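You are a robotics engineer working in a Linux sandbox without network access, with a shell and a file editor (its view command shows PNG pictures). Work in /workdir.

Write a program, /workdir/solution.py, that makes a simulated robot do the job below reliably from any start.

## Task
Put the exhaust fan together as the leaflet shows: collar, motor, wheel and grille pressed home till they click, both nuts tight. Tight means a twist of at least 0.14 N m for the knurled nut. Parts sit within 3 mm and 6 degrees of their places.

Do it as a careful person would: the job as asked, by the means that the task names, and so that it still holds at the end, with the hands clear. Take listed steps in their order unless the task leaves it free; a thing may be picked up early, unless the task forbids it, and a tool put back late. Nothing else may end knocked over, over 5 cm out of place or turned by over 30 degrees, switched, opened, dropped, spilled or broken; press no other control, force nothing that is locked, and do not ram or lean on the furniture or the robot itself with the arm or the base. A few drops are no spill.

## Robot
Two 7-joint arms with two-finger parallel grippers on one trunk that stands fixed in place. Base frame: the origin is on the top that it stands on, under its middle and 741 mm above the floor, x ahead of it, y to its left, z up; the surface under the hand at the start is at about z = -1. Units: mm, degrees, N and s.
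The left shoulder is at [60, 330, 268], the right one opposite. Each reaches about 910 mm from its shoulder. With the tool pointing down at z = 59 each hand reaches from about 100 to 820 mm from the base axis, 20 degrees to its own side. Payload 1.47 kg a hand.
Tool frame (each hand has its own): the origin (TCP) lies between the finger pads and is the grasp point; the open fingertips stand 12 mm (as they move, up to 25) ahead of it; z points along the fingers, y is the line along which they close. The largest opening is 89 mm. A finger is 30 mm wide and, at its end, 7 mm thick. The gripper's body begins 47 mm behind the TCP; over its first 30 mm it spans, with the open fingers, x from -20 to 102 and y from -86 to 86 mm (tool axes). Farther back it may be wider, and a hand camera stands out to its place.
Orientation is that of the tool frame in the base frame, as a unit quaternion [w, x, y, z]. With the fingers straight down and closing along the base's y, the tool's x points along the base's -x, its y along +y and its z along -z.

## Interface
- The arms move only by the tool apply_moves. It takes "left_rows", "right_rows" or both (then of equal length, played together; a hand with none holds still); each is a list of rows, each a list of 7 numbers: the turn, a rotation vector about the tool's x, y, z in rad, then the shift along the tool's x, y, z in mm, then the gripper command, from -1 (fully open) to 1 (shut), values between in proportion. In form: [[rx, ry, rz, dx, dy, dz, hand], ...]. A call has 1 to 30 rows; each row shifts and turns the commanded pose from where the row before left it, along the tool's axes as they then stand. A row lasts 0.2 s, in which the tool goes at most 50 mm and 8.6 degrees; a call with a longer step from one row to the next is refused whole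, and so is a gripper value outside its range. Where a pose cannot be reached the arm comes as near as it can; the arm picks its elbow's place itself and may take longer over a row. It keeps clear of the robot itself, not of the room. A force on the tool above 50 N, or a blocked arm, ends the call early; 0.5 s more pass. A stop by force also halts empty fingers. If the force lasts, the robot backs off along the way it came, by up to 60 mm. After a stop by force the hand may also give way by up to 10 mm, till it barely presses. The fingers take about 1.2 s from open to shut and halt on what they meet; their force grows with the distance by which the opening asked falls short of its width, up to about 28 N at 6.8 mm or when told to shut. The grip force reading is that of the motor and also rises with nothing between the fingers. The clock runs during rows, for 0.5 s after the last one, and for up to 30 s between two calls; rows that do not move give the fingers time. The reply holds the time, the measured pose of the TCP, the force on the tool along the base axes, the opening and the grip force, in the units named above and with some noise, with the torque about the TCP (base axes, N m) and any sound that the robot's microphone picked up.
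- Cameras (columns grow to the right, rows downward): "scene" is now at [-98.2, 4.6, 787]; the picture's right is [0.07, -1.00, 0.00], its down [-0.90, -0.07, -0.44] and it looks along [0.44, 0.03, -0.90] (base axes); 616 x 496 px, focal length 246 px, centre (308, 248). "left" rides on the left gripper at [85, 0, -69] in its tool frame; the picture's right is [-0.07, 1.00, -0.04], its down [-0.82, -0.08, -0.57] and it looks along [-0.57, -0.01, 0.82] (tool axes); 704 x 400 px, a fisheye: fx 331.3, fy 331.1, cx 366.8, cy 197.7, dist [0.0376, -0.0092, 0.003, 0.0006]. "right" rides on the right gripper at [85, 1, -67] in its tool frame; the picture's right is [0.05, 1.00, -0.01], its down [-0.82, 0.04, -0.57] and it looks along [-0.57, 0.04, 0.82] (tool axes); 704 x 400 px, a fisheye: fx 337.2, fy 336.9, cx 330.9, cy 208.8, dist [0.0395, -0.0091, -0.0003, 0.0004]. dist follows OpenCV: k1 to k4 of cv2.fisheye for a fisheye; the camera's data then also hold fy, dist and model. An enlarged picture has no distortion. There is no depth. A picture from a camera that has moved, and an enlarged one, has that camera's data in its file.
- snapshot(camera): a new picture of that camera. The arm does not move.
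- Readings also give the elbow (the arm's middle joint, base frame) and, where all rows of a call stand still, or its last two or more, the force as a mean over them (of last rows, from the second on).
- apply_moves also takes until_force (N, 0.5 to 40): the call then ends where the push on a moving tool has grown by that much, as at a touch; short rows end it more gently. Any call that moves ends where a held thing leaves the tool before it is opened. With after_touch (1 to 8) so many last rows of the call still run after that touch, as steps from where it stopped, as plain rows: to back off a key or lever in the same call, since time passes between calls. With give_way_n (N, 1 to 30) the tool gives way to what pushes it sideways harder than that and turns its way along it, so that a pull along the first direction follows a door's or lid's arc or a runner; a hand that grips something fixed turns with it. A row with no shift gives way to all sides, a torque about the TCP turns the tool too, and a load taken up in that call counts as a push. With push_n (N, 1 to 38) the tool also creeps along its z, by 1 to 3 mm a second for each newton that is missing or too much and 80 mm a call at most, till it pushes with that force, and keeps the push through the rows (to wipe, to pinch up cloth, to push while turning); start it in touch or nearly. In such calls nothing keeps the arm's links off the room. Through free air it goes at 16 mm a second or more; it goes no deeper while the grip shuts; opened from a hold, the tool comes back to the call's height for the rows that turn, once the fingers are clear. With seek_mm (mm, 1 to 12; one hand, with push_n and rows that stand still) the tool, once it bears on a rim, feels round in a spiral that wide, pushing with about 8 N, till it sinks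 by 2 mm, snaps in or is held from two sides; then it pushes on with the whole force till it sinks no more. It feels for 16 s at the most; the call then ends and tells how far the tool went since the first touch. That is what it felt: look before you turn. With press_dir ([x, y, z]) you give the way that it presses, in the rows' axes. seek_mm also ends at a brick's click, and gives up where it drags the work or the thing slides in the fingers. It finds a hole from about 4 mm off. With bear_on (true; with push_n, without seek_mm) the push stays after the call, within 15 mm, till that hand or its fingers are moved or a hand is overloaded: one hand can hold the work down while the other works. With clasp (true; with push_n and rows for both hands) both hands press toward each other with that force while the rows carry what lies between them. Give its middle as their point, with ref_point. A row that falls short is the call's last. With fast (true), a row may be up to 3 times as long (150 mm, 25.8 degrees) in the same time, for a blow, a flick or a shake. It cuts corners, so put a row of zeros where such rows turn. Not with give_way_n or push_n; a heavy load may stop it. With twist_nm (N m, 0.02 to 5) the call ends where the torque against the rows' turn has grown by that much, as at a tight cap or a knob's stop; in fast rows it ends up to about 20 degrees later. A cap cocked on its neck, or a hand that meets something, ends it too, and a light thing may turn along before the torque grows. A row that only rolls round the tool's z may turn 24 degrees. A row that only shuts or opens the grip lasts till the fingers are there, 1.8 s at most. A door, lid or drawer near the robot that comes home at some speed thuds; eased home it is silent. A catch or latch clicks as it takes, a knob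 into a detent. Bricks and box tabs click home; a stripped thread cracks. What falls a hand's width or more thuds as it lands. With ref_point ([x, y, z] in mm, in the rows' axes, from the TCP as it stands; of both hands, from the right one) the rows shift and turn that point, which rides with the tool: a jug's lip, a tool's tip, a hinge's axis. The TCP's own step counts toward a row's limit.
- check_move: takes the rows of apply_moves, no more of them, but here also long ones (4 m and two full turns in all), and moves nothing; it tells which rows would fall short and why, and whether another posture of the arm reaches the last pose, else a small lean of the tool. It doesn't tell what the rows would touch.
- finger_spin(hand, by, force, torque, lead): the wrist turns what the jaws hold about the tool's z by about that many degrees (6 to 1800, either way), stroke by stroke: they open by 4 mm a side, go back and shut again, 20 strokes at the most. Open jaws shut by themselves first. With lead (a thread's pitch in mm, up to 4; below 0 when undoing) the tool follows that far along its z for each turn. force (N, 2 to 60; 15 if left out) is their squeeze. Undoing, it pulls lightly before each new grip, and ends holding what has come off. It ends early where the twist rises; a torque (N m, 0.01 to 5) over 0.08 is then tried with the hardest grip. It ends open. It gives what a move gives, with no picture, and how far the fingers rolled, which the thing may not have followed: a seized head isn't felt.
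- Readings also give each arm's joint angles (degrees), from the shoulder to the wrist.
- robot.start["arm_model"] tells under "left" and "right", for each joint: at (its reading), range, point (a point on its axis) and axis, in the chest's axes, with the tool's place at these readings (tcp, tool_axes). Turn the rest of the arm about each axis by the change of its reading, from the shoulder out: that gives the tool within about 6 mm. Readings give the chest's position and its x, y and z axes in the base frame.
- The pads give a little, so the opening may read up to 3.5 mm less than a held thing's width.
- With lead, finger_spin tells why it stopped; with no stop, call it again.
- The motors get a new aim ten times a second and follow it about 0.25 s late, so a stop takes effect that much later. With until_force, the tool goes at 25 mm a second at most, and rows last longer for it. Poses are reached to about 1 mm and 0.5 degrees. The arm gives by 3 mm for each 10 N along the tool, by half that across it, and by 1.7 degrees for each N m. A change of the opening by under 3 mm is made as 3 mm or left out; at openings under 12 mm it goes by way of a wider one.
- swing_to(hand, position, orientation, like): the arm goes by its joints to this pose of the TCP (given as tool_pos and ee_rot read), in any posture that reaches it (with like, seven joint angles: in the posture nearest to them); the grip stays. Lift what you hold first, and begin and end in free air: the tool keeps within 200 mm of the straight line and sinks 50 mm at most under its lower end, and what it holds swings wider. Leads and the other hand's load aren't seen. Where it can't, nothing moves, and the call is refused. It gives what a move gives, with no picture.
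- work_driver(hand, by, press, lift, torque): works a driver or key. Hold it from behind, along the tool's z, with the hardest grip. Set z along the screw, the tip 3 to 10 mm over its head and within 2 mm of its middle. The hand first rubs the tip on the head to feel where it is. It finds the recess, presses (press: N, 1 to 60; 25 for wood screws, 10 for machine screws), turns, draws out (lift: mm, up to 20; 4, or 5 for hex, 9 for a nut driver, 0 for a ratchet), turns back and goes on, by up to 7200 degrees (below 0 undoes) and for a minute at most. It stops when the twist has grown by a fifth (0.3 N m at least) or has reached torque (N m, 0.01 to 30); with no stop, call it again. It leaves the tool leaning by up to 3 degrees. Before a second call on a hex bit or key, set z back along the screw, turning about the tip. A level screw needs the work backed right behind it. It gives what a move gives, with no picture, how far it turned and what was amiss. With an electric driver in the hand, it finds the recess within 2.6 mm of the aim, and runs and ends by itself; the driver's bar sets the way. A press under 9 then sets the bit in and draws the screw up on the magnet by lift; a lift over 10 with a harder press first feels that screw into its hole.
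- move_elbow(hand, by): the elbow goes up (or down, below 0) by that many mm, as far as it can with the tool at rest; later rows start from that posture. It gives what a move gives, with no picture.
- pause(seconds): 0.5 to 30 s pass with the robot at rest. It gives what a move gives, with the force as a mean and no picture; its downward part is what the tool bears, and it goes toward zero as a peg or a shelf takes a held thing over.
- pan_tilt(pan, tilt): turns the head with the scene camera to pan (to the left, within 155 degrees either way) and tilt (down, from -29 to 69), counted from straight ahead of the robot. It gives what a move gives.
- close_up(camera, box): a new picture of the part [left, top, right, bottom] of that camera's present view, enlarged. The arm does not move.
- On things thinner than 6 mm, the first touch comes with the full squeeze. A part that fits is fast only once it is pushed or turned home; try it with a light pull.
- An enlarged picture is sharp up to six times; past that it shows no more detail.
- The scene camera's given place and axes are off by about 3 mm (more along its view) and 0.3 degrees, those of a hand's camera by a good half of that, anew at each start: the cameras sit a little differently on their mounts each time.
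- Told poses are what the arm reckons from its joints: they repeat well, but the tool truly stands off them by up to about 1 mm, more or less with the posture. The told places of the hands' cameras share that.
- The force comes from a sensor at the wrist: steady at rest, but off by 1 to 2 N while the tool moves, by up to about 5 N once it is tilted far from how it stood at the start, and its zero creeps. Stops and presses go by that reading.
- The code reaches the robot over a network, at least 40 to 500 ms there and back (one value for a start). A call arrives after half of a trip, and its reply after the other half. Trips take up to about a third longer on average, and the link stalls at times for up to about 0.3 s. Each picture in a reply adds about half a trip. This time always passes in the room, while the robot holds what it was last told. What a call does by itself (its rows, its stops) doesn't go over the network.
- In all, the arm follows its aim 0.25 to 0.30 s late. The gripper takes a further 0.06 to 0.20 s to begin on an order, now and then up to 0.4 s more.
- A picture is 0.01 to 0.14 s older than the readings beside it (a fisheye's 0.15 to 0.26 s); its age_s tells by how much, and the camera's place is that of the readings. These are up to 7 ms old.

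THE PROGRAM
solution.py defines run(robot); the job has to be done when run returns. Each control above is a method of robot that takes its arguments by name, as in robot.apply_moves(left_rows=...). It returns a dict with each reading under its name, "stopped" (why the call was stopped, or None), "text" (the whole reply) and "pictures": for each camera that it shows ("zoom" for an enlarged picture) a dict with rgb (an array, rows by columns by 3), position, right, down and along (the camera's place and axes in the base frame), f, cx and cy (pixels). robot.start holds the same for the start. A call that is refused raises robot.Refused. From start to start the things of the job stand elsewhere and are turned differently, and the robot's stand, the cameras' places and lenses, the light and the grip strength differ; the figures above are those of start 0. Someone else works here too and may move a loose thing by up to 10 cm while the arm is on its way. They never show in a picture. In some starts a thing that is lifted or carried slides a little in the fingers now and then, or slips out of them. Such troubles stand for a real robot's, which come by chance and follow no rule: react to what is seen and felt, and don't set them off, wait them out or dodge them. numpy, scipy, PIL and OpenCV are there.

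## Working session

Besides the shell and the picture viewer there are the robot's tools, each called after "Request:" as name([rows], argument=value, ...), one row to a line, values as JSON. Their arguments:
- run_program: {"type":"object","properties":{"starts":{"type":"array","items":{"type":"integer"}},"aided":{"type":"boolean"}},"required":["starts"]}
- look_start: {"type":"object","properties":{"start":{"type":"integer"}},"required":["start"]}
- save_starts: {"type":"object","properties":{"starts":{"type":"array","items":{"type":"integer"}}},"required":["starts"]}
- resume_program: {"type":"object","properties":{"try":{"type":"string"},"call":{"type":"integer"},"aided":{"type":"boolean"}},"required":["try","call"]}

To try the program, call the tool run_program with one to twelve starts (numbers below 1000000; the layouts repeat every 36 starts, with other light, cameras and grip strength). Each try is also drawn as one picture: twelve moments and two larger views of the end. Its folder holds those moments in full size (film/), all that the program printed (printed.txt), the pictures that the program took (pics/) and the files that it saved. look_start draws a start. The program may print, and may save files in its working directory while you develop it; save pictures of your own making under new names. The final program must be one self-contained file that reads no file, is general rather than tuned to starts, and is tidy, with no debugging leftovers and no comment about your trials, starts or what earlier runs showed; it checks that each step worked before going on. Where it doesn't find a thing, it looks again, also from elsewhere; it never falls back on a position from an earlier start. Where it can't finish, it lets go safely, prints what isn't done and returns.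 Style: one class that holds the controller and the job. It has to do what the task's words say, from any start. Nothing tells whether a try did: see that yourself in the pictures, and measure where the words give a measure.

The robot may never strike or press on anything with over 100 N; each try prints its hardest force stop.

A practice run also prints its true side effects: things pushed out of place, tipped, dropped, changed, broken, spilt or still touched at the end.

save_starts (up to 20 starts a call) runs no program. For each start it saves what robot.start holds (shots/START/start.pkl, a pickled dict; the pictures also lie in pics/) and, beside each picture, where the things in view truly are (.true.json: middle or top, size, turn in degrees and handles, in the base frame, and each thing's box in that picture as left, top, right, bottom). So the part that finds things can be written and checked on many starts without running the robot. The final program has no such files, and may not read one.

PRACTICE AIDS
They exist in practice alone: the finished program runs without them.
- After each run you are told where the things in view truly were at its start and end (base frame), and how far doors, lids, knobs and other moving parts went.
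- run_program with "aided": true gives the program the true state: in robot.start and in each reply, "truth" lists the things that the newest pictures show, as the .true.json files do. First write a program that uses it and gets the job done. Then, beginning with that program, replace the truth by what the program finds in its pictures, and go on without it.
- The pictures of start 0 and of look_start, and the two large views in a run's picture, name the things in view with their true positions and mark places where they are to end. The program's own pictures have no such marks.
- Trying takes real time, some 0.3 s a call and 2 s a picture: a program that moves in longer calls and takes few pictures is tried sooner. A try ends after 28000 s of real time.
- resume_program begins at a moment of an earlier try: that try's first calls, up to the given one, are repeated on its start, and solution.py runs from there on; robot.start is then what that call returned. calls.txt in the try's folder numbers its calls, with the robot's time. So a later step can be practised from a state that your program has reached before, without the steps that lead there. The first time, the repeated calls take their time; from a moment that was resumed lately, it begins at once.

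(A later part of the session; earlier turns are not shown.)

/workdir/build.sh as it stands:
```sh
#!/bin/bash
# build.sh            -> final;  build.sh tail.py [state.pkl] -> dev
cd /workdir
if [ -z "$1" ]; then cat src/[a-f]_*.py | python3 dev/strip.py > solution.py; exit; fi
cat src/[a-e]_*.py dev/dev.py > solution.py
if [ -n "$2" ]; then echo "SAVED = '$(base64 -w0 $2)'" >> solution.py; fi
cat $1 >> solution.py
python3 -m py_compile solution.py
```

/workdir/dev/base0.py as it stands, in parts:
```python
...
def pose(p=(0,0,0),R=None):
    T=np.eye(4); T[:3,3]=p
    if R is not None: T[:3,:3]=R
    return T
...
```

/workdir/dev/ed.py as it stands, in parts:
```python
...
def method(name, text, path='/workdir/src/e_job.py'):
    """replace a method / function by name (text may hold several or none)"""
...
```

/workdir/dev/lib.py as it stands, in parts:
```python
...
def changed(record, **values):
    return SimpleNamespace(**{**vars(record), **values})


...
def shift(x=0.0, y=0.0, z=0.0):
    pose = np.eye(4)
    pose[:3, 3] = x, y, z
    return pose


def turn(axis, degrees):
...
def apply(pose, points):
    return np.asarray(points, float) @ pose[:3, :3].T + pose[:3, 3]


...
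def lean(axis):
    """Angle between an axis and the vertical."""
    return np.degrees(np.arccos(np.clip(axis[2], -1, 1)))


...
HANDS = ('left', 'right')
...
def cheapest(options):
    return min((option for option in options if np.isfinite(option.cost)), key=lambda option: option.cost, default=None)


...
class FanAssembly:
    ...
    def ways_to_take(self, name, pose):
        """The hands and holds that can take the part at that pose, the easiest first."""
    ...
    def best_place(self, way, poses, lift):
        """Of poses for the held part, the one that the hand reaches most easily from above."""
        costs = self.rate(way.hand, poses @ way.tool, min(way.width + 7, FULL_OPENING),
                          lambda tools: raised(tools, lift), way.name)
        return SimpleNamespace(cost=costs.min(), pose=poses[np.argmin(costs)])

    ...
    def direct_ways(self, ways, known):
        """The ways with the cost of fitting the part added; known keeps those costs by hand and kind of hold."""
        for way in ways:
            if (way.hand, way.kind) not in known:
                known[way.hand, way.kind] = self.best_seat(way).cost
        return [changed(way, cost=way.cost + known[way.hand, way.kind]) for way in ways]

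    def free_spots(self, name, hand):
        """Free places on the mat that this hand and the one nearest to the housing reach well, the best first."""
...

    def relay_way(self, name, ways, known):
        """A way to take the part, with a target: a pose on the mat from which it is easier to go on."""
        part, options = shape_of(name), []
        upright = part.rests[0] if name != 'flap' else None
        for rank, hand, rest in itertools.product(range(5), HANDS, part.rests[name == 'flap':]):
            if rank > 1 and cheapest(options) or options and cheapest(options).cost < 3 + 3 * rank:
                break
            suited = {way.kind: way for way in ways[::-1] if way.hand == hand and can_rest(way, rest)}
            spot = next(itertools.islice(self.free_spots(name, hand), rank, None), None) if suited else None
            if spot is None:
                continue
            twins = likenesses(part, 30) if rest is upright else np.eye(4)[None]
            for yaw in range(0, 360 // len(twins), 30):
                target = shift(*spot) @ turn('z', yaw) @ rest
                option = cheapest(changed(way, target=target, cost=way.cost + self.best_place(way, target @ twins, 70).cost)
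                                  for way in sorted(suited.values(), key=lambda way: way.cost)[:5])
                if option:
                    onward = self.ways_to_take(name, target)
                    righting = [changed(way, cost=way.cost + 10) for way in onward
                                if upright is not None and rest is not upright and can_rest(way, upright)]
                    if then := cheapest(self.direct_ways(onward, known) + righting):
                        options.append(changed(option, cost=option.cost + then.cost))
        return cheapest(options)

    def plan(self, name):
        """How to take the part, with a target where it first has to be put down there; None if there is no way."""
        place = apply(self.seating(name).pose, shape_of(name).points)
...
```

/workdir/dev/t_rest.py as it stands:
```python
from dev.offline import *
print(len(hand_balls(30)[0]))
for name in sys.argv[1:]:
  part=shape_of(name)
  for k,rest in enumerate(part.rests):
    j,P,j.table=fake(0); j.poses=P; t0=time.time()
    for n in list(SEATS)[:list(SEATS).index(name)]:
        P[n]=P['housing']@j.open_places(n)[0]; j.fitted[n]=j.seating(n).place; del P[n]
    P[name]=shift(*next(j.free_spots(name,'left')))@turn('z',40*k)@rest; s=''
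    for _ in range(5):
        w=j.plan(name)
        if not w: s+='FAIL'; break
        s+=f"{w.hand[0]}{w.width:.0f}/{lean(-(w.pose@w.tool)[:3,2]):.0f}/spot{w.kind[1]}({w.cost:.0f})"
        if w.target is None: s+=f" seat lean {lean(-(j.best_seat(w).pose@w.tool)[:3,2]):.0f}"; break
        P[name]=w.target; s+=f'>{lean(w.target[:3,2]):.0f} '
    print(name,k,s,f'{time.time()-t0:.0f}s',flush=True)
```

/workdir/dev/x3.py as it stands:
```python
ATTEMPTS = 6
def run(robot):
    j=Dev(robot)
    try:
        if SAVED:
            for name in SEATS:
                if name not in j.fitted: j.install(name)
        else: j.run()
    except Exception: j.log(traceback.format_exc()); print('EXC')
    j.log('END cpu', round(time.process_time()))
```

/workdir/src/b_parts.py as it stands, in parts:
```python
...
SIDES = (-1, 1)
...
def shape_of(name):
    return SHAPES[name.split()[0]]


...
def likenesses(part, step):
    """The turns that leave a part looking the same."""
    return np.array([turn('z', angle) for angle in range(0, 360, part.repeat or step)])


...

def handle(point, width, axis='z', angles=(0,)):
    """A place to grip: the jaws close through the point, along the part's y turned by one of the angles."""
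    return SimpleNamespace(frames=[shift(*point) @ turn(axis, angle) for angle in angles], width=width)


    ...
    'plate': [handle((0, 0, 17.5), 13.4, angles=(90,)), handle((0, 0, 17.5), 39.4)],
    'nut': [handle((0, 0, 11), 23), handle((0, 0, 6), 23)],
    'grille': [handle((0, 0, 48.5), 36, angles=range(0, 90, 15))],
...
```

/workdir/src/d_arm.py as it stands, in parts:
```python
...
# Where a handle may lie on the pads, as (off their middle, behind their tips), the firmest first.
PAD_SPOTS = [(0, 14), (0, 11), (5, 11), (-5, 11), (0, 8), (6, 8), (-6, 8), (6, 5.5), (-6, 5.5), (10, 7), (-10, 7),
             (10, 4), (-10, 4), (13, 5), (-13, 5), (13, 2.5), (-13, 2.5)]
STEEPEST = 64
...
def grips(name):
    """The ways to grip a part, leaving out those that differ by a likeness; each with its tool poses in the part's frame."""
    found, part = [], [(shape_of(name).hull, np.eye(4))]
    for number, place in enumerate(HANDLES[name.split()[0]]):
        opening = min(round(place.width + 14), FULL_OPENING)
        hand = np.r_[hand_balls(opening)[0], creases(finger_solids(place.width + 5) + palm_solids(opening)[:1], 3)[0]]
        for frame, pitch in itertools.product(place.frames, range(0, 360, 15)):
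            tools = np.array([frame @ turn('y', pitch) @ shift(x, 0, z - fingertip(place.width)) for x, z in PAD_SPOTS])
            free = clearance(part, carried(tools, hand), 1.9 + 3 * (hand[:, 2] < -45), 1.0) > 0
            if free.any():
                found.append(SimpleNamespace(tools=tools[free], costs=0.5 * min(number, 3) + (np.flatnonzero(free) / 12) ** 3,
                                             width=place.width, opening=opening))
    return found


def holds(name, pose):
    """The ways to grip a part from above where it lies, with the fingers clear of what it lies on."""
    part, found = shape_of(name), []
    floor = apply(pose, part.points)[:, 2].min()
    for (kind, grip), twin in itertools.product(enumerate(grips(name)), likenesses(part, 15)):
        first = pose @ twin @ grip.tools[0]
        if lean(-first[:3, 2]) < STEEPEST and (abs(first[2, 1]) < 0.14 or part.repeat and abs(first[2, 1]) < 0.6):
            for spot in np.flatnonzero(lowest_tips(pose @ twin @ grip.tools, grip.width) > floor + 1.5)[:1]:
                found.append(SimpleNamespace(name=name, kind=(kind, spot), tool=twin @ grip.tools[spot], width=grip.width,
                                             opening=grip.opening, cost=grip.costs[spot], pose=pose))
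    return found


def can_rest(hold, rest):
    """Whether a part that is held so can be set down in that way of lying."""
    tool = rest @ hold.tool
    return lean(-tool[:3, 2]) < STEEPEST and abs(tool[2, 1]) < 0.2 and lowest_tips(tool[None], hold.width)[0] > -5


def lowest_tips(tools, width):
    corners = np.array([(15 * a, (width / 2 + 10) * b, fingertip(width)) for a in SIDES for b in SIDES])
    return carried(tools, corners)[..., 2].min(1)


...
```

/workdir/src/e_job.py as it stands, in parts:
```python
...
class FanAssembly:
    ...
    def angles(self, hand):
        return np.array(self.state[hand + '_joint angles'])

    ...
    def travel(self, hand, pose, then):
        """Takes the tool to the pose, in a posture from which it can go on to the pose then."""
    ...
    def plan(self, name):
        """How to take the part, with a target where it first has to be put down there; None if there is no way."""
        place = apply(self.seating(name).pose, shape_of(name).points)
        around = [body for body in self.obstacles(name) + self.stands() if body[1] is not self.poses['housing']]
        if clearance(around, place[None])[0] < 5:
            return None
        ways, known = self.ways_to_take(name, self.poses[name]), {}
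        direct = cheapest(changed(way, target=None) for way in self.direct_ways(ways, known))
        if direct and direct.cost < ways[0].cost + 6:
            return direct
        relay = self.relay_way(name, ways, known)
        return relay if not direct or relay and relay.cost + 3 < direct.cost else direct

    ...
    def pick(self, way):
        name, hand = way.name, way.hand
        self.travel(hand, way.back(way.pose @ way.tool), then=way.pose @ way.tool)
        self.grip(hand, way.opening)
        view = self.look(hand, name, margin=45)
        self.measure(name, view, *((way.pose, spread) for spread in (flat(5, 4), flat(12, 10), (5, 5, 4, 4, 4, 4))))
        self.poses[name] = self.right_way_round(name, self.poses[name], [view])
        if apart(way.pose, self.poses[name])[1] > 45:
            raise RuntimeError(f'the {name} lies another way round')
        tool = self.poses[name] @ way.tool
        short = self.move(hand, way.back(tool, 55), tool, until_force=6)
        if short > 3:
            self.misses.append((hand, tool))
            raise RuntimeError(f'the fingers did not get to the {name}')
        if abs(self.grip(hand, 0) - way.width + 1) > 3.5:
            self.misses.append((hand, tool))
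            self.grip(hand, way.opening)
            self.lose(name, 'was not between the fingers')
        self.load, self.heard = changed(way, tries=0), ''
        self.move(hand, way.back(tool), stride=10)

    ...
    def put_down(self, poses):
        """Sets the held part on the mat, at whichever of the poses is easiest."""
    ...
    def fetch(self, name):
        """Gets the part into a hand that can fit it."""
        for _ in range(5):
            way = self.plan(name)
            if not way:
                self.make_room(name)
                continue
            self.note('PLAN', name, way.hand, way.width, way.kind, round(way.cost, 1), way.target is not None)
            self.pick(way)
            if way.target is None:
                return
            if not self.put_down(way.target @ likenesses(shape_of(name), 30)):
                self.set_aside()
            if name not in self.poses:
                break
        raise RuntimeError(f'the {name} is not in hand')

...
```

```bash
cd /workdir && cat src/c_vision.py; cat dev/offline.py dev/ed.py dev/strip.py lg
```

```text
# ---------------------------------------------------------------- pictures

SURE = 0.05


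def camera_pose(picture):
    pose = shift(*picture['position'])
    pose[:3, :3] = Rotation.from_matrix(np.array([picture[k] for k in ('right', 'down', 'along')]).T).as_matrix()
    return pose


def lens_pixels(lens, points):
    """Where points, given in a camera's own axes, lie in its plain picture."""
    sideways = np.maximum(norm(points[:, :2]), 1e-9)
    angle = np.minimum(np.arctan2(sideways, points[:, 2]), 1.3)
    if lens.get('model') == 'fisheye':
        radius = angle * np.polyval([*lens['dist'][::-1], 1], angle ** 2)
    else:
        radius = np.tan(angle)
    return np.array([lens['cx'], lens['cy']]) + lens['f'] * points[:, :2] * (radius / sideways)[:, None]


def slopes(image):
    return [cv2.Sobel(image, cv2.CV_32F, *order, scale=1 / 8) for order in ((1, 0), (0, 1))]


def edge_field(dx, dy, faint):
    """Edge directions as doubled-angle vectors, of length near 1 on edges well above the faint level."""
    xx, yy, xy = (np.einsum('ijk,ijk->ij', a, b) for a, b in ((dx, dx), (dy, dy), (dx, dy)))
    strongest = cv2.dilate(xx + yy, np.ones((3, 3), np.uint8))
    return np.dstack([xx - yy, 2 * xy]) / (strongest + np.float32(faint ** 2))[..., None]


def doubled(normals):
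    return np.stack([normals[..., 0] ** 2 - normals[..., 1] ** 2, 2 * normals[..., 0] * normals[..., 1]], -1)


def make_view(picture, mount, robot_bodies):
    """An undistorted picture, made ready for matching."""
    image = cv2.GaussianBlur(16 * np.sqrt(picture['rgb'].astype(np.float32) + 20), (0, 0), 0.9)
    dx, dy = slopes(image)
    faint = max(2.5 * float(np.median(np.hypot(norm(dx[::4, ::4]), norm(dy[::4, ::4])))), 1.2)
    return SimpleNamespace(rgb=picture['rgb'], image=image, dx=dx, dy=dy, faint=min(faint, 4.0),
                           field=edge_field(dx, dy, 1.5 * min(faint, 4.0)), pose=camera_pose(picture) @ mount,
                           f=picture['f'], centre=np.array([picture['cx'], picture['cy']]) - 0.5,
                           size=np.array(image.shape[1::-1]), robot=robot_bodies)


def project(view, points):
    local = apply(inverse(view.pose), points)
    return view.centre + view.f * local[..., :2] / np.maximum(local[..., 2:], 1.0)


def in_frame(view, pixels, border=3):
    return ((pixels >= border) & (pixels <= view.size - 1 - border)).all(-1)


def sample(image, pixels):
    return cv2.remap(image, pixels.astype(np.float32), None, cv2.INTER_LINEAR, borderMode=cv2.BORDER_REPLICATE)


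def in_sight(points, eye, bodies):
    """Which points the eye sees past the bodies, each of them (solids, pose)."""
    seen = np.ones(len(points), bool)
    for solids, pose in bodies if len(points) else ():
        back = inverse(pose)
        seen[seen] = ~hidden(solids, apply(back, points[seen]), apply(back, eye))
    return seen


def facing_edges(part, eye):
    """The edge points and directions that the part turns to an eye, which is given in the part's frame."""
    rims, rims_along = outlines(part.solids, eye, part.spacing)
    points, along = np.r_[part.points, rims], np.r_[part.along, rims_along]
    facing = ~hidden(part.solids, points, eye) & (norm(np.cross(along, eye - points)) > 0.15 * norm(eye - points))
    return points[facing], along[facing]


def seen_edges(part, pose, view, others):
    """The part's edge points and directions that the view can show, and their share of those facing it."""
    points, along = facing_edges(part, apply(inverse(pose), view.pose[:3, 3]))
    placed = apply(pose, points)
    seen = in_frame(view, project(view, placed))
    seen[seen] = in_sight(placed[seen], view.pose[:3, 3], [*view.robot, *others])
    return points[seen], along[seen], seen.mean()


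def edge_pixels(view, pose, frame, points, along):
    """Pixels and normals of edge points, and how the pixels move with a step of the frame."""
    placed = apply(pose, points)
    pixels = project(view, placed)
    tangents = project(view, apply(pose, points + 0.1 * along)) - pixels
    normals = tangents[:, ::-1] * [1, -1] / np.maximum(norm(tangents), 1e-9)[:, None]
    axes = frame[:3, :3].T
    motions = [*axes, *(np.radians(np.cross(axis, placed - frame[:3, 3])) for axis in axes)]
    return pixels, normals, np.stack([project(view, placed + 0.01 * m) - pixels for m in motions], -1) * 100


def unexplained(view, known):
    """The view without its soft shadows and the edges that the known things, each (part, pose), account for."""
    keep, directions = np.ones((*view.size[::-1], 1), np.float32), view.field / (norm(view.field)[..., None] + 1e-9)
    around = np.mgrid[-4:5, -4:5].reshape(2, -1).T
    for part, pose in known:
        points, along, _ = seen_edges(part, pose, view, ())
        if len(points):
            pixels, normals, _ = edge_pixels(view, pose, pose, points, along)
            columns, rows = np.moveaxis(np.clip(pixels.round().astype(int)[:, None] + around, 0, view.size - 1), -1, 0)
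            alike = (directions[rows, columns] * doubled(normals)[:, None]).sum(-1) > 0.93
            keep[rows[alike], columns[alike]] = 0
    sharpness = norm(np.dstack([view.dx, view.dy])) / (norm(np.dstack(slopes(cv2.GaussianBlur(view.image, (0, 0), 3)))) + 0.3)
    sharp = np.clip(sharpness - 1.1, 0, 1)[..., None]
    return changed(view, field=keep * sharp * view.field, dx=keep * view.dx, dy=keep * view.dy)


def edge_offsets(view, pixels, normals, width):
    """How far along the normals the picture's edges lie, and how sure each is, from 0 to 1."""
    steps = np.arange(-int(2.5 * width) - 2, int(2.5 * width) + 3)
    grid = pixels[:, None] + steps[:, None] * normals[:, None]
    dx, dy = sample(view.dx, grid), sample(view.dy, grid)
    nx, ny = normals.T[:, :, None, None]
    across, lengthwise = norm(dx * nx + dy * ny), norm(dx * ny - dy * nx)[:, 1:-1]
    before, here, after = across[:, :-2], across[:, 1:-1], across[:, 2:]
    peak = (here > before) & (here >= after) & (here > 1.8 * lengthwise)
    offsets = steps[1:-1] + peak * 0.5 * (before - after) / np.minimum(before - 2 * here + after, -1e-6)
    weights = peak * here ** 4 / (here ** 4 + view.faint ** 4) * np.exp(-0.5 * (offsets / width) ** 2)
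    return (weights ** 2 * offsets).sum(1) / ((weights ** 2).sum(1) + 1e-12), weights.max(1)


def fit(part, pose, views, spread, others=(), frame=None):
    """Lays the part's edges onto the pictures' edges.

    spread says how far off the pose may be, along and about the frame's axes. The result holds the
    pose, the share of the part in view (seen) and the share of that which met an edge (score).
    """
    frame = shift(*apply(pose, part.middle)) if frame is None else frame
    local, spread, step = inverse(frame) @ pose, np.asarray(spread, float), np.zeros(6)
    random = np.random.default_rng(0)
    views = [view for view in views if in_frame(view, project(view, apply(pose, part.skin))).any()]

    def sightings():
        found = [(view, view.f / max(apply(inverse(view.pose) @ pose, part.middle)[2], 50),
                  *seen_edges(part, frame @ from_step(step) @ local, view, others)) for view in views]
        return [entry for entry in found if len(entry[2]) >= 12]

    shown = sightings()
    if not shown:
        return SimpleNamespace(pose=pose, score=0.0, seen=0.0)
    stride = max(1, sum(len(entry[2]) for entry in shown) // 200)
    rough = [(view, scale, *edge_pixels(view, pose, frame, points[::stride], along[::stride]))
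             for view, scale, points, along, _ in shown]
    effect = np.sqrt(np.concatenate([(motion ** 2).sum(1) / scale ** 2 for _, scale, _, _, motion in rough]).mean(0))
    trials = np.r_[[step], random.uniform(-2, 2, (2000, 6)) * spread]
    for blur in np.geomspace(max(0.4 * (spread * effect).max(), 0.8), 0.5, 5):
        merit = 0.0
        for view, scale, pixels, normals, motion in rough:
            size = 2 * max(1, round(blur * scale)) + 1
            field = cv2.blur(cv2.blur(view.field, (size, size)), (size, size))
            moved = pixels + (trials @ motion.reshape(-1, 6).T).reshape(len(trials), -1, 2)
            merit = merit + np.einsum('tnk,nk->t', sample(field, moved), doubled(normals))
        best = trials[np.argsort(-merit)[:25]]
        jitter = random.normal(size=(1000, 6)) * np.minimum(0.7 * blur / (effect + 1e-6), 0.5 * spread)
        trials = np.r_[best, np.clip(np.repeat(best, 40, 0) + jitter, -2.2 * spread, 2.2 * spread)]
    step = best[0]
    for widths in ((1.2, 0.8, 0.6), (0.5, 0.4, 0.3, 0.3, 0.45)):
        shown = sightings()
        if not shown:
            return SimpleNamespace(pose=pose, score=0.0, seen=0.0)
        for width in widths:
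            now = frame @ from_step(step)
            firmness, pull, sure = np.diag(spread ** -2), -step / spread ** 2, []
            for view, scale, points, along, _ in shown:
                pixels, normals, motion = edge_pixels(view, now @ local, now, points, along)
                window = max(width * scale, 0.6 + 1.2 * width)
                offsets, weights = edge_offsets(view, pixels, normals, window)
                rows = np.einsum('nk,nkj->nj', normals, motion) / (2 * window)
                firmness = firmness + rows.T @ (rows * weights[:, None])
                pull = pull + rows.T @ (weights * offsets) / (2 * window)
                sure.append(weights)
            step = step + np.linalg.solve(firmness, pull)
    return SimpleNamespace(pose=frame @ from_step(step) @ local, score=float(np.concatenate(sure).mean()),
                           seen=min(1.0, sum(entry[4] for entry in shown)))


def best_fit(part, guesses, views, others=(), frame=None):
    """Fits from one guess (pose, spread) after another till one fits well; a later one has to be clearly better."""
    best = None
    for pose, spread in guesses:
        found = fit(part, pose, views, spread, others, frame)
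        if best is None or found.score > best.score + 0.06:
            best = found
        if best.score > 0.7:
            break
    return best


def flat(shifted, turned):
    """The spread of a thing that lies level at a known height."""
    return shifted, shifted, SURE, SURE, SURE, turned


def evidence(part, pose, views, others):
    """How many of the part's edge points the views bear out, less a share of those that they don't."""
    total = 0.0
    for view in views:
        points, along, _ = seen_edges(part, pose, view, others)
        if len(points):
            pixels, normals, _ = edge_pixels(view, pose, pose, points, along)
            total += (edge_offsets(view, pixels, normals, 1.5)[1] - 0.3).sum()
    return total


def ribbing(pose, height, views):
    """How strongly the side of a nut shows ribs at that height."""
    total = 0.0
    for view in views:
        angles = np.radians(heading(apply(inverse(pose), view.pose[:3, 3])) + np.arange(-42, 43, 3))
        ring = apply(pose, np.c_[11.6 * np.cos(angles), 11.6 * np.sin(angles), np.full(len(angles), height)])
        rings = project(view, ring + np.linspace(-0.6, 0.6, 5)[:, None, None] * pose[:3, 2])
        total += norm(np.diff(sample(view.image, rings).mean(0), 2, axis=0)).mean()
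    return total


def tones(view):
    """Log brightness and log red-to-blue ratio of each pixel, counted from those of the blue mat."""
    if not hasattr(view, 'tones'):
        logs = np.log(cv2.blur(view.rgb, (3, 3)).astype(np.float32) + 10)
        both = np.dstack([logs.mean(2), logs[..., 0] - logs[..., 2]])
        some = both[::8, ::8].reshape(-1, 2)
        view.tones = both - np.median(some[some[:, 1] <= np.percentile(some[:, 1], 20)], axis=0)
    return view.tones


def coloured(part, values):
    light, warmth = np.moveaxis(values, -1, 0)
    return (part.light[0] < light) & (light < part.light[1]) & (part.warmth[0] < warmth) & (warmth < part.warmth[1])


def colour_share(part, pose, views, others=()):
    """How much of the part's face has the part's colour in the views."""
    middle = apply(pose, part.middle)
    points, values = middle + 0.85 * (apply(pose, part.skin) - middle), [np.zeros((0, 2))]
    for view in views:
        shown = points[in_frame(view, project(view, points))]
        shown = shown[in_sight(shown, view.pose[:3, 3], others and [*view.robot, *others])]
        if len(shown):
            values.append(sample(tones(view), project(view, shown)[None])[0])
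    values = np.concatenate(values)
    return coloured(part, values).sum() / max(len(values), 10) * (values[:, 1] > part.warmest).any()


def mat_points(view):
    """Points of the table's plane at which the view shows the blue mat that the robot stands on."""
    ticks = np.arange(-1400.0, 1400.0, 10.0)
    grid = np.stack(np.meshgrid(ticks, ticks, [0.0]), -1)[:, :, 0]
    pixels = project(view, grid)
    shown = in_frame(view, pixels)
    light, warmth = np.moveaxis(sample(tones(view), pixels), -1, 0)
    near = norm(grid) < 350
    bluest = near & (warmth <= np.percentile(warmth[near], 25))
    alike = (np.abs(warmth - np.median(warmth[bluest])) < 0.11) & (np.abs(light - np.median(light[bluest])) < 0.4)
    patches = cv2.morphologyEx((shown & alike).astype(np.uint8), cv2.MORPH_OPEN, np.ones((5, 5), np.uint8))
    _, labels, sizes, _ = cv2.connectedComponentsWithStats(patches)
    patches[sizes[labels, cv2.CC_STAT_AREA] < 200] = 0
    groups = cv2.connectedComponents(cv2.dilate(patches, np.ones((31, 31), np.uint8)))[1]
    return grid[(patches > 0) & (groups == np.median(groups[bluest]))][:, :2].astype(np.float32)


def make_plan(views, table, low, high, cell=1.25):
    """The edges of views that were all taken from one place, as seen from above on the table's plane."""
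    eye = views[0].pose[:3, 3]
    grid = np.stack(np.meshgrid(np.arange(low[0], high[0], cell), np.arange(low[1], high[1], cell), [table]), -1)
    field = np.zeros((*grid.shape[:2], 2), np.float32)
    for view in views:
        pixels = project(view, grid[:, :, 0])
        covered = in_frame(view, pixels)
        coarser = max(cell * view.f / (eye[2] - table), 1.0)
        image = cv2.GaussianBlur(view.image, (0, 0), 0.35 * coarser)
        field[covered] = edge_field(*slopes(sample(image, pixels)), 1.5 * view.faint * np.sqrt(coarser))[covered]
    return SimpleNamespace(views=views, field=field, eye=eye, table=table, low=np.array(low, float),
                           high=np.array(high, float), cell=cell)


def blank_out(plan, points):
    """Takes the edges of a known thing, given by points on its skin, out of the plan."""
    rays = points - plan.eye
    cells = (plan.eye[:2] + rays[:, :2] * (plan.table - plan.eye[2]) / np.minimum(rays[:, 2:], -1) - plan.low) / plan.cell
    cv2.fillConvexPoly(plan.field, cv2.convexHull(np.clip(cells, -9000, 9000).astype(np.int32)), 0)


def likely_poses(part, rest, plan, count=150):
    """The poses on the table at which the part's level edges meet the plan's edges best."""
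    points, along = apply(rest, part.points), part.along @ rest[:3, :3].T
    eyes = [apply(inverse(rest) @ turn('z', a), [400, 0, 800]) for a in range(20, 360, 90)]
    use = (np.abs(along[:, 2]) < 0.1) & (sum(~hidden(part.solids, part.points, eye) for eye in eyes) >= 3)
    points, directions = points[use], -doubled(along[use, :2])
    levels = np.round(points[:, 2] / 8)
    extent = norm(points[:, :2]).max()
    cell = float(np.clip(extent / 18, 1.5, 7))
    half = int(extent / cell) + 2
    size = tuple(int(n) for n in (plan.high - plan.low) / cell)
    smooth = cv2.GaussianBlur(plan.field, (0, 0), 0.6 * cell / plan.cell)
    layers = []
    for level in np.unique(levels):
        if np.mean(levels == level) > 0.04:
            grow = (plan.eye[2] - plan.table) / (plan.eye[2] - plan.table - points[levels == level, 2].mean())
            corner = plan.eye[:2] + grow * (plan.low - half * cell - plan.eye[:2]) - plan.low
            layers.append((levels == level, cv2.warpAffine(
                smooth, np.c_[np.eye(2) * grow * cell, corner] / plan.cell, (size[0] + 2 * half, size[1] + 2 * half),
                flags=cv2.INTER_LINEAR | cv2.WARP_INVERSE_MAP)))
    repeat = part.repeat if rest[2, 2] > 0.99 else 360
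    best, best_yaw = np.full(size[::-1], -np.inf, np.float32), np.zeros(size[::-1], np.float32)
    for yaw in np.linspace(0, repeat, int(np.radians(repeat) * extent / (1.8 * cell)) + 1, endpoint=False):
        column, row = np.round(apply(turn('z', yaw), points)[:, :2] / cell).astype(int).T + half
        turned = directions @ turn('z', 2 * yaw)[:2, :2].T
        merit = 0.0
        for chosen, layer in layers:
            pattern = np.zeros((2 * half + 1, 2 * half + 1, 2), np.float32)
            np.add.at(pattern, (row[chosen], column[chosen]), turned[chosen])
            merit = merit + cv2.matchTemplate(layer, pattern, cv2.TM_CCORR)
        best_yaw[merit > best] = yaw
        best = np.maximum(best, merit)
    rows, columns = np.nonzero((best == cv2.dilate(best, np.ones((7, 7), np.uint8))) & (best > 0.03 * len(points)))
    order = np.argsort(-best[rows, columns])[:count]
    return [shift(*(plan.low + cell * np.array([c, r])), plan.table) @ turn('z', best_yaw[r, c]) @ rest
            for r, c in zip(rows[order], columns[order])]


CELLS = 12


@functools.cache
def aspects(name):
    """Turns of a part from all sides, each with the pattern of edges that it then shows to an eye on the z axis."""
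    part, turns, patterns = shape_of(name), [], []
    rolls = np.array([turn('z', roll) for roll in range(0, 360, 12)])
    for slant in range(0, 181, 12):
        for spin in np.linspace(0, part.repeat, int(part.repeat / 13 * np.sin(np.radians(slant))) + 1, endpoint=False):
            facing = turn('y', slant) @ turn('z', spin) @ shift(*-part.middle)
            points, along = facing_edges(part, apply(inverse(facing), (0, 0, 550)))
            placed, ways = carried(rolls @ facing, points), carried(rolls @ facing, along + part.middle)[..., :2]
            cells = np.round(placed[..., :2] / (1 - placed[..., 2:] / 550) / part.radius * (CELLS - 1)).astype(int) + CELLS
            pattern = np.zeros((len(rolls), 2 * CELLS + 1, 2 * CELLS + 1, 2), np.float32)
            np.add.at(pattern, (np.arange(len(rolls))[:, None], cells[..., 1], cells[..., 0]),
                      doubled(ways[..., ::-1]) / (norm(ways)[..., None] + 0.05))
            turns.append(rolls @ facing)
            patterns.append(pattern.reshape(len(rolls), -1) / norm(pattern.reshape(len(rolls), -1))[:, None])
    return np.concatenate(turns), np.concatenate(patterns)


def tumbled_poses(name, view, middles):
    """Poses of any turn near the given middles, with how well the view's edges around the part's colour bear them out."""
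    part, eye = shape_of(name), view.pose[:3, 3]
    middles = middles[in_frame(view, project(view, middles))]
    if not len(middles):
        return []
    scale, cell = view.f / np.median(norm(middles - eye)), part.radius / (CELLS - 1)

    def disc(diameter):
        return cv2.getStructuringElement(cv2.MORPH_ELLIPSE, (2 * int(diameter * scale / 2) + 1,) * 2)

    mask = cv2.morphologyEx(coloured(part, tones(view)).astype(np.uint8), cv2.MORPH_OPEN, disc(0 if name == 'grille' else 6))
    cover = cv2.blur(mask.astype(np.float32), disc(part.radius).shape)
    middles = middles[cover[tuple(project(view, middles).astype(int).T[::-1])] > 0.3]
    middles = middles[in_sight(middles, eye, view.robot)]
    field = cv2.GaussianBlur(view.field * cv2.dilate(mask, disc(5))[..., None], (0, 0), 0.7 * cell * scale)
    ticks = cell * np.arange(-CELLS, CELLS + 1)
    grid, (turns, patterns), found = np.stack(np.meshgrid(ticks, ticks, [0.0]), -1).reshape(-1, 3), aspects(name), []
    for first in range(0, len(middles), 500):
        frames = np.tile(np.eye(4), (len(middles[first:first + 500]), 1, 1))
        frames[:, :3, 3] = middles[first:first + 500]
        toward = unit(eye - frames[:, :3, 3])
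        right = unit(view.pose[:3, 0] - toward * (toward @ view.pose[:3, 0])[:, None])
        frames[:, :3, :3] = np.stack([right, np.cross(toward, right), toward], -1)
        merits = sample(field, project(view, carried(frames, grid))).reshape(len(frames), -1) @ patterns.T
        found += zip(merits.max(1), frames @ turns[merits.argmax(1)], frames)
    return found
import sys,json,glob,pickle,time
sys.path.insert(0,'/workdir')
exec(compile(''.join(open(f).read() for f in sorted(glob.glob('/workdir/src/[a-e]_*.py'))),'/workdir/dev/lib.py','exec'))
open('/workdir/dev/lib.py','w').write(''.join(open(f).read() for f in sorted(glob.glob('/workdir/src/[a-e]_*.py'))))
from PIL import Image
from mont import mont
np.set_printoptions(precision=2,suppress=True,linewidth=200)
def load(f):
    p=json.load(open(f.replace('.png','.json'))); p['rgb']=np.array(Image.open(f).convert('RGB')); return p
TN={'fan housing':'housing','duct collar':'collar','damper flap':'flap','slotted block':'block','fan motor':'motor','blower wheel':'wheel','inlet plate':'plate','knurled nut':'nut','fan grille':'grille','leaflet':'leaflet'}
def truth_poses(tr):
    P={};k=0
    table=min(t['foot_top_z'][0] for t in tr if t['name'] in TN)
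    for t in tr:
        n=TN.get(t['name'])
        if not n: continue
        if n=='nut': k+=1; n=f'nut {k}'
        b=shift(*t['centre'][:2],table)@turn('z',t['yaw']); s=shape_of(n)
        P[n]=b@{'housing':shift(-4),'collar':turn('z',180)@SHAPES['collar'].rests[1],'leaflet':shift(0,-22)@SHAPES['leaflet'].rests[1],'flap':shift(z=8)}.get(n,np.eye(4))
    if 'flap' in P: P['block']=P['flap']@shift(z=-8)
    return P,table
def fake(n):
    st=pickle.load(open(f'/workdir/shots/{n}/start.pkl','rb'))
    job=FanAssembly(SimpleNamespace(start=st))
    tr=list(json.load(open(f'/workdir/shots/{n}/pics/000_scene.true.json')).values())[1]
    job.mat=mat_points(make_view(st['pictures']['scene'],np.eye(4),[]))
    job.state=dict(st)
    for h in HANDS:
        job.state[h+'_joint angles']=job.homes[h]; T=forward(job.arms[h],job.homes[h][None])[0][0]
        job.state[h+'_tool_pos']=T[:3,3]; job.state[h+'_ee_rot']=Rotation.from_matrix(T[:3,:3]).as_quat(scalar_first=True)
    return job,*truth_poses(tr)
def draw(view,items,k=1,others=()):
    im=cv2.resize(view.rgb,None,fx=k,fy=k,interpolation=cv2.INTER_CUBIC)
    for part,pose in items:
        pts,_,_=seen_edges(part,pose,view,others)
        for u,v in (project(view,apply(pose,pts))+.5)*k-.5: 
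            im[int(round(v)),int(round(u))]=(0,255,0)
    return im
def restore(f):
    job=FanAssembly.__new__(FanAssembly); job.__dict__.update(pickle.load(open(f,'rb'))); return job
def setq(job,h,q,w=None):
    q=np.array(q,float); job.state[h+'_joint angles']=q; T=forward(job.arms[h],q[None])[0][0]
    job.state[h+'_tool_pos']=T[:3,3]; job.state[h+'_ee_rot']=Rotation.from_matrix(T[:3,:3]).as_quat(scalar_first=True)
    if w: job.state[h+'_gripper_width']=w
import re
def sub(path, old, new, count=1):
    s=open(path).read()
    assert s.count(old)>=1, ('missing', old[:80])
    assert count!=1 or s.count(old)==1, ('ambiguous', old[:80])
    open(path,'w').write(s.replace(old,new))
def method(name, text, path='/workdir/src/e_job.py'):
    """replace a method / function by name (text may hold several or none)"""
    s=open(path).read()
    m=re.search(r'^( *)def '+name+r'\(', s, re.M); assert m, name
    ind=m.group(1); rest=s[m.end():]
    e=re.search(r'\n\n+(?= {0,%d}\S)'%len(ind), rest)
    end=m.end()+(e.start() if e else len(rest.rstrip('\n')))
    text=text.strip('\n')
    if not text: s=s[:m.start()]+s[m.end()+e.end():]
    else: s=s[:m.start()]+text+s[end:]
    open(path,'w').write(s)
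J='/workdir/src/e_job.py'; V='/workdir/src/c_vision.py'; A='/workdir/src/d_arm.py'; B='/workdir/src/b_parts.py'; G='/workdir/src/a_geometry.py'
import sys,re
s=sys.stdin.read()
s=re.sub(r"    def (note|dump)\(self[^\n]*\n        pass\n\n","",s)
s=''.join(l for l in s.splitlines(True) if not re.match(r'\s*self\.(note|dump)\(',l))
compile(s,'solution.py','exec')
sys.stdout.write(s)
#!/bin/bash
# lg run [width]: filtered log
cat runs/$1/log.txt | sed -E "s/stops so far: [0-9]+, the hardest at [0-9]+ N//; s/, 'press_dir[^]]*]//; s/\{'until_force': ([0-9]*)\}/uf\1/; s/  */ /g; s/ $//; s/ T\[[^]]*]//; s/stopped in row [0-9]+ \([a-z]+ hand\): //" | grep -vE "^[0-9]+ [0-9.]+ (swing|apply) .* w[-0-9./]+$" | grep -v "pause .*0.5}$" | grep -v "uf15$\|uf6$" | uniq | cut -c1-${2:-150}
```

```bash
cd /workdir
python3 - <<'E'
from dev.ed import *
sub(B,"'nut': [handle((0, 0, 11), 23), handle((0, 0, 6), 23)],","'nut': [handle((0, 0, z), 23) for z in (11, 12.5, 4.5)],")
sub(A,"""(6, 5.5), (-6, 5.5), (10, 7), (-10, 7),
             (10, 4), (-10, 4),""","""(7, 5), (-7, 5), (10, 7), (-10, 7),
             (10, 4), (-10, 4),""")
E
timeout 500 python3 -m dev.t_rest "nut 1" motor
```

```text
456
nut 1 0 l23/0/spot4(3) seat lean 0 5s
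nut 1 1 l23/0/spot4(10)>90 l23/60/spot7(10) seat lean 30 53s
nut 1 2 FAIL 241s
motor 0 r8/15/spot0(1) seat lean 15 3s
motor 1 r8/0/spot0(12)>90 r8/45/spot0(6)>0 r8/15/spot0(1) seat lean 15 33s
motor 2 r53/11/spot0(14)>90 r8/30/spot0(6)>0 r8/15/spot0(1) seat lean 15 44s
```

```bash
cd /workdir && python3 - <<'E'
from dev.ed import *
method('relay_way','''
    def relay_way(self, name, ways, known):
        """A way to take the part, with a target: a pose on the mat from which it is easier to go on."""
        part, options = shape_of(name), []
        upright = part.rests[0] if name != 'flap' else None
        for rank, hand, rest in itertools.product(range(5), HANDS, part.rests[name == 'flap':]):
            if rank > 1 and cheapest(options) or options and cheapest(options).cost < 3 + 3 * rank:
                break
            gain = lean(self.poses[name][:3, 2]) - lean(rest[:3, 2])
            suited = {way.kind: way for way in ways[::-1] if way.hand == hand and can_rest(way, rest)}
            spot = next(itertools.islice(self.free_spots(name, hand), rank, None), None) if suited else None
            if spot is None or lean(rest[:3, 2]) > 100:
                continue
            twins = likenesses(part, 30) if rest is upright else np.eye(4)[None]
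            for yaw in range(0, 360 // len(twins), 30):
                target = shift(*spot) @ turn('z', yaw) @ rest
                option = cheapest(changed(way, target=target, cost=way.cost + self.best_place(way, target @ twins, 70).cost)
                                  for way in sorted(suited.values(), key=lambda way: way.cost)[:5])
                if option:
                    onward = self.ways_to_take(name, target)
                    righting = [changed(way, cost=way.cost + (10 if can_rest(way, upright) else 25)) for way in onward
                                if upright is not None and rest is not upright and (gain > 60 or can_rest(way, upright))]
                    if then := cheapest(self.direct_ways(onward, known) + righting):
                        options.append(changed(option, cost=option.cost + then.cost))
        return cheapest(options)
''')
E
timeout 500 python3 -m dev.t_rest "nut 1" collar
```

```text
456
nut 1 0 l23/0/spot4(3) seat lean 0 4s
nut 1 1 l23/0/spot4(10)>90 l23/60/spot7(10) seat lean 30 47s
nut 1 2 FAIL 1s
collar 0 l8/0/spot0(0) seat lean 0 2s
collar 1 l76/45/spot0(10) seat lean 60 7s
collar 2 l78/30/spot0(11)>90 r8/45/spot0(5) seat lean 45 8s
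collar 3 l78/30/spot0(11)>90 l78/45/spot0(8) seat lean 45 13s
collar 4 l78/6/spot0(6)>90 l8/45/spot0(5) seat lean 45 8s
collar 5 l8/6/spot0(5)>90 l8/45/spot0(4) seat lean 45 4s
```

```bash
cd /workdir && python3 - <<'E'
from dev.ed import *
method('holds','''
def holds(name, pose):
    """The ways to grip a part from above where it lies, with the fingers clear of what it lies on.

    Each grip is given with its firmest pad spot; for a part that lies upside down, with its three firmest.
    """
    part, found = shape_of(name), []
    floor, count = apply(pose, part.points)[:, 2].min(), 3 if lean(pose[:3, 2]) > 160 else 1
    for (kind, grip), angle in itertools.product(enumerate(grips(name)), range(0, 360, part.repeat or 15)):
        lying, tools = pose @ turn('z', angle % 180), turn('z', angle - angle % 180) @ grip.tools
        first = lying @ tools[0]
        if lean(-first[:3, 2]) < STEEPEST and (abs(first[2, 1]) < 0.14 or part.repeat and abs(first[2, 1]) < 0.6):
            for spot in np.flatnonzero(lowest_tips(lying @ tools, grip.width) > floor + 1.5)[:count]:
                found.append(SimpleNamespace(name=name, kind=(kind, spot), tool=tools[spot], width=grip.width,
                                             opening=grip.opening, cost=grip.costs[spot], pose=lying))
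    return found
''',A)
sub(A,"""(7, 5), (-7, 5), (10, 7), (-10, 7),
             (10, 4), (-10, 4),""","""(7, 5), (-7, 5), (0, 3.8),
             (10, 7), (-10, 7), (10, 4), (-10, 4),""")
E
timeout 560 python3 -m dev.t_rest "nut 1" motor flap
```

```text
456
nut 1 0 l23/0/spot4(3) seat lean 0 5s
nut 1 1 l23/0/spot4(10)>90 l23/60/spot7(10) seat lean 30 54s
nut 1 2 r23/60/spot7(19)>90 l23/60/spot7(9) seat lean 30 41s
motor 0 r8/15/spot0(1) seat lean 15 3s
motor 1 r8/0/spot0(12)>90 r8/45/spot0(6)>0 r8/15/spot0(1) seat lean 15 26s
motor 2 r53/11/spot0(14)>90 r8/30/spot0(6)>0 r8/15/spot0(1) seat lean 15 30s
flap 0 r32/15/spot0(4) seat lean 15 2s
flap 1 r32/42/spot3(14) seat lean 45 14s
```

```bash
cd /workdir && python3 - <<'E'
from dev.ed import *
s=open(B).read()
i=s.index('def handle(')
s=s[:i]+'''def handle(point, width, cost=0.0, axis='z', angles=(0,)):
    """A place to grip: the jaws close through the point, along the part's y turned by one of the angles.

    The less firmly it holds the part, the higher its cost.
    """
    return SimpleNamespace(frames=[shift(*point) @ turn(axis, angle) for angle in angles], width=width, cost=cost)


HANDLES = {
    'collar': [handle((42, 0, 93), 7.6, angles=(90, 270)), handle((31, 0, 56), 77.8, 0.5, angles=(0, 180)),
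               handle((26, 0, 22), 77.8, 1, angles=(0, 180)), handle((60, 0, 39), 75.8, 1.5, 'x', (45, 135, 225, 315))]
    + [handle((14, 24 * s, 39), 78, 1.5, 'x', (90, 270)) for s in SIDES],
    'flap': [handle((0, 0, 81), 7.6, angles=(90,)), handle((0, 0, 80), 31.6, 1), handle((0, 0, 68), 75.6, 2)],
    'motor': [handle((0, 0, 48), 8), handle((0, 0, 20), 53, 0.5)],
    'wheel': [handle((0, 0, 38), 24)],
    'plate': [handle((0, 0, 17.5), 13.4, angles=(90,)), handle((0, 0, 17.5), 39.4, 4)],
    'nut': [handle((0, 0, 11), 23), handle((0, 0, 12.5), 23, 0.5), handle((0, 0, 4.5), 23, 1)],
    'grille': [handle((0, 0, 48.5), 36, angles=range(0, 90, 15))],
}
'''
open(B,'w').write(s)
sub(J,"""        name, hand = way.name, way.hand
        self.travel(hand, way.back""","""        name, hand = way.name, way.hand
        self.poses[name] = way.pose
        self.travel(hand, way.back""")
sub(J,"""                target = shift(*spot) @ turn('z', yaw) @ rest
                option = cheapest(changed(way, target=target, cost=way.cost + self.best_place(way, target @ twins, 70).cost)
""","""                targets = shift(*spot) @ turn('z', yaw) @ rest @ twins
                option = cheapest(changed(way, targets=targets, cost=way.cost + self.best_place(way, targets, 70).cost)
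""")
sub(J,"onward = self.ways_to_take(name, target)","onward = self.ways_to_take(name, targets[0])")
sub(J,"changed(way, target=None)","changed(way, targets=None)")
sub(J,"way.target is not None)","way.targets is not None)")
sub(J,"if way.target is None:","if way.targets is None:")
sub(J,"self.put_down(way.target @ likenesses(shape_of(name), 30))","self.put_down(way.targets)")
sub(J,'"""A way to take the part, with a target: a pose on the mat from which it is easier to go on."""','"""A way to take the part, with targets: poses on the mat from which it is easier to go on."""')
sub(J,'with a target where it first has to be put down there;','with targets where it first has to be put down;')
sub('dev/t_rest.py',"w.target is None","w.targets is None")
sub('dev/t_rest.py',"P[name]=w.target; s+=f'>{lean(w.target[:3,2]):.0f} '","P[name]=w.targets[0]; s+=f'>{lean(P[name][:3,2]):.0f} '")
E
grep -n "target\b" src/e_job.py dev/t_route.py; cat dev/t_route.py
```

```text
dev/t_route.py:22:                if w.target is None:
dev/t_route.py:25:                    end=j.best_place(w,w.target@likenesses(shape_of(name),30),70).pose; s+=rt(j,h,ik(j,h,raised(end@w.tool,50),end@w.tool),'relay')
dev/t_route.py:27:                if w.target is None: break
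from dev.offline import *
def ik(j,h,pose,then): return solve(j.arms[h],[pose],solve(j.arms[h],[then])[0])[0][0]
def rt(j,h,q,tag):
    t=time.time()
    try: n=len(j.route(h,q))
    except RuntimeError: n='FAIL'
    setq(j,h,q); t=time.time()-t
    return f' {tag}{n}/{t:.0f}s' if n=='FAIL' or t>2.5 else ''
for n in sys.argv[1:]:
    j,P,j.table=fake(int(n)); j.poses=P; out=[]; t0=time.time()
    if 'housing' not in P: continue
    for name in SEATS:
        s=''
        try:
            for _ in range(4):
                if name not in P: raise RuntimeError
                w=j.plan(name)
                if not w: raise RuntimeError
                h=w.hand; T=w.pose@w.tool
                s+=rt(j,h,ik(j,h,w.back(T),T),'in')
                q=j.angles(h); s+=rt(j,h,j.homes[h],'back'); setq(j,h,q,w.width); j.load=w
                if w.target is None:
                    b=j.best_seat(w); end=P['housing']@b.pose; s+=rt(j,h,ik(j,h,raised(end@w.tool,SEATS[name].clear),raised(end@w.tool,b.height)),'carry')
                else:
                    end=j.best_place(w,w.target@likenesses(shape_of(name),30),70).pose; s+=rt(j,h,ik(j,h,raised(end@w.tool,50),end@w.tool),'relay')
                j.load=None; P[name]=end; s+=rt(j,h,j.homes[h],'home'); setq(j,h,j.homes[h],89)
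                if w.target is None: break
        except RuntimeError as e: s+=' NOPLAN'; P[name]=P['housing']@j.open_places(name)[0]
        j.fitted[name]=j.seating(name).place; del P[name]
        if s: out.append(name+':'+s)
    print(n,*out,f'({time.time()-t0:.0f}s)',flush=True)
```

```bash
cd /workdir && python3 - <<'E'
from dev.ed import *
sub(A,"for number, place in enumerate(HANDLES[name.split()[0]]):","for place in HANDLES[name.split()[0]]:")
sub(A,"costs=0.5 * min(number, 3) +","costs=place.cost +")
sub('dev/t_route.py',"w.target is None","w.targets is None",0)
sub('dev/t_route.py',"w.target@likenesses(shape_of(name),30)","w.targets")
E
timeout 300 python3 -m dev.t_route 3 7; ./build.sh dev/x3.py
```

```text
3 plate: NOPLAN grille: NOPLAN (25s)
7 (48s)
```

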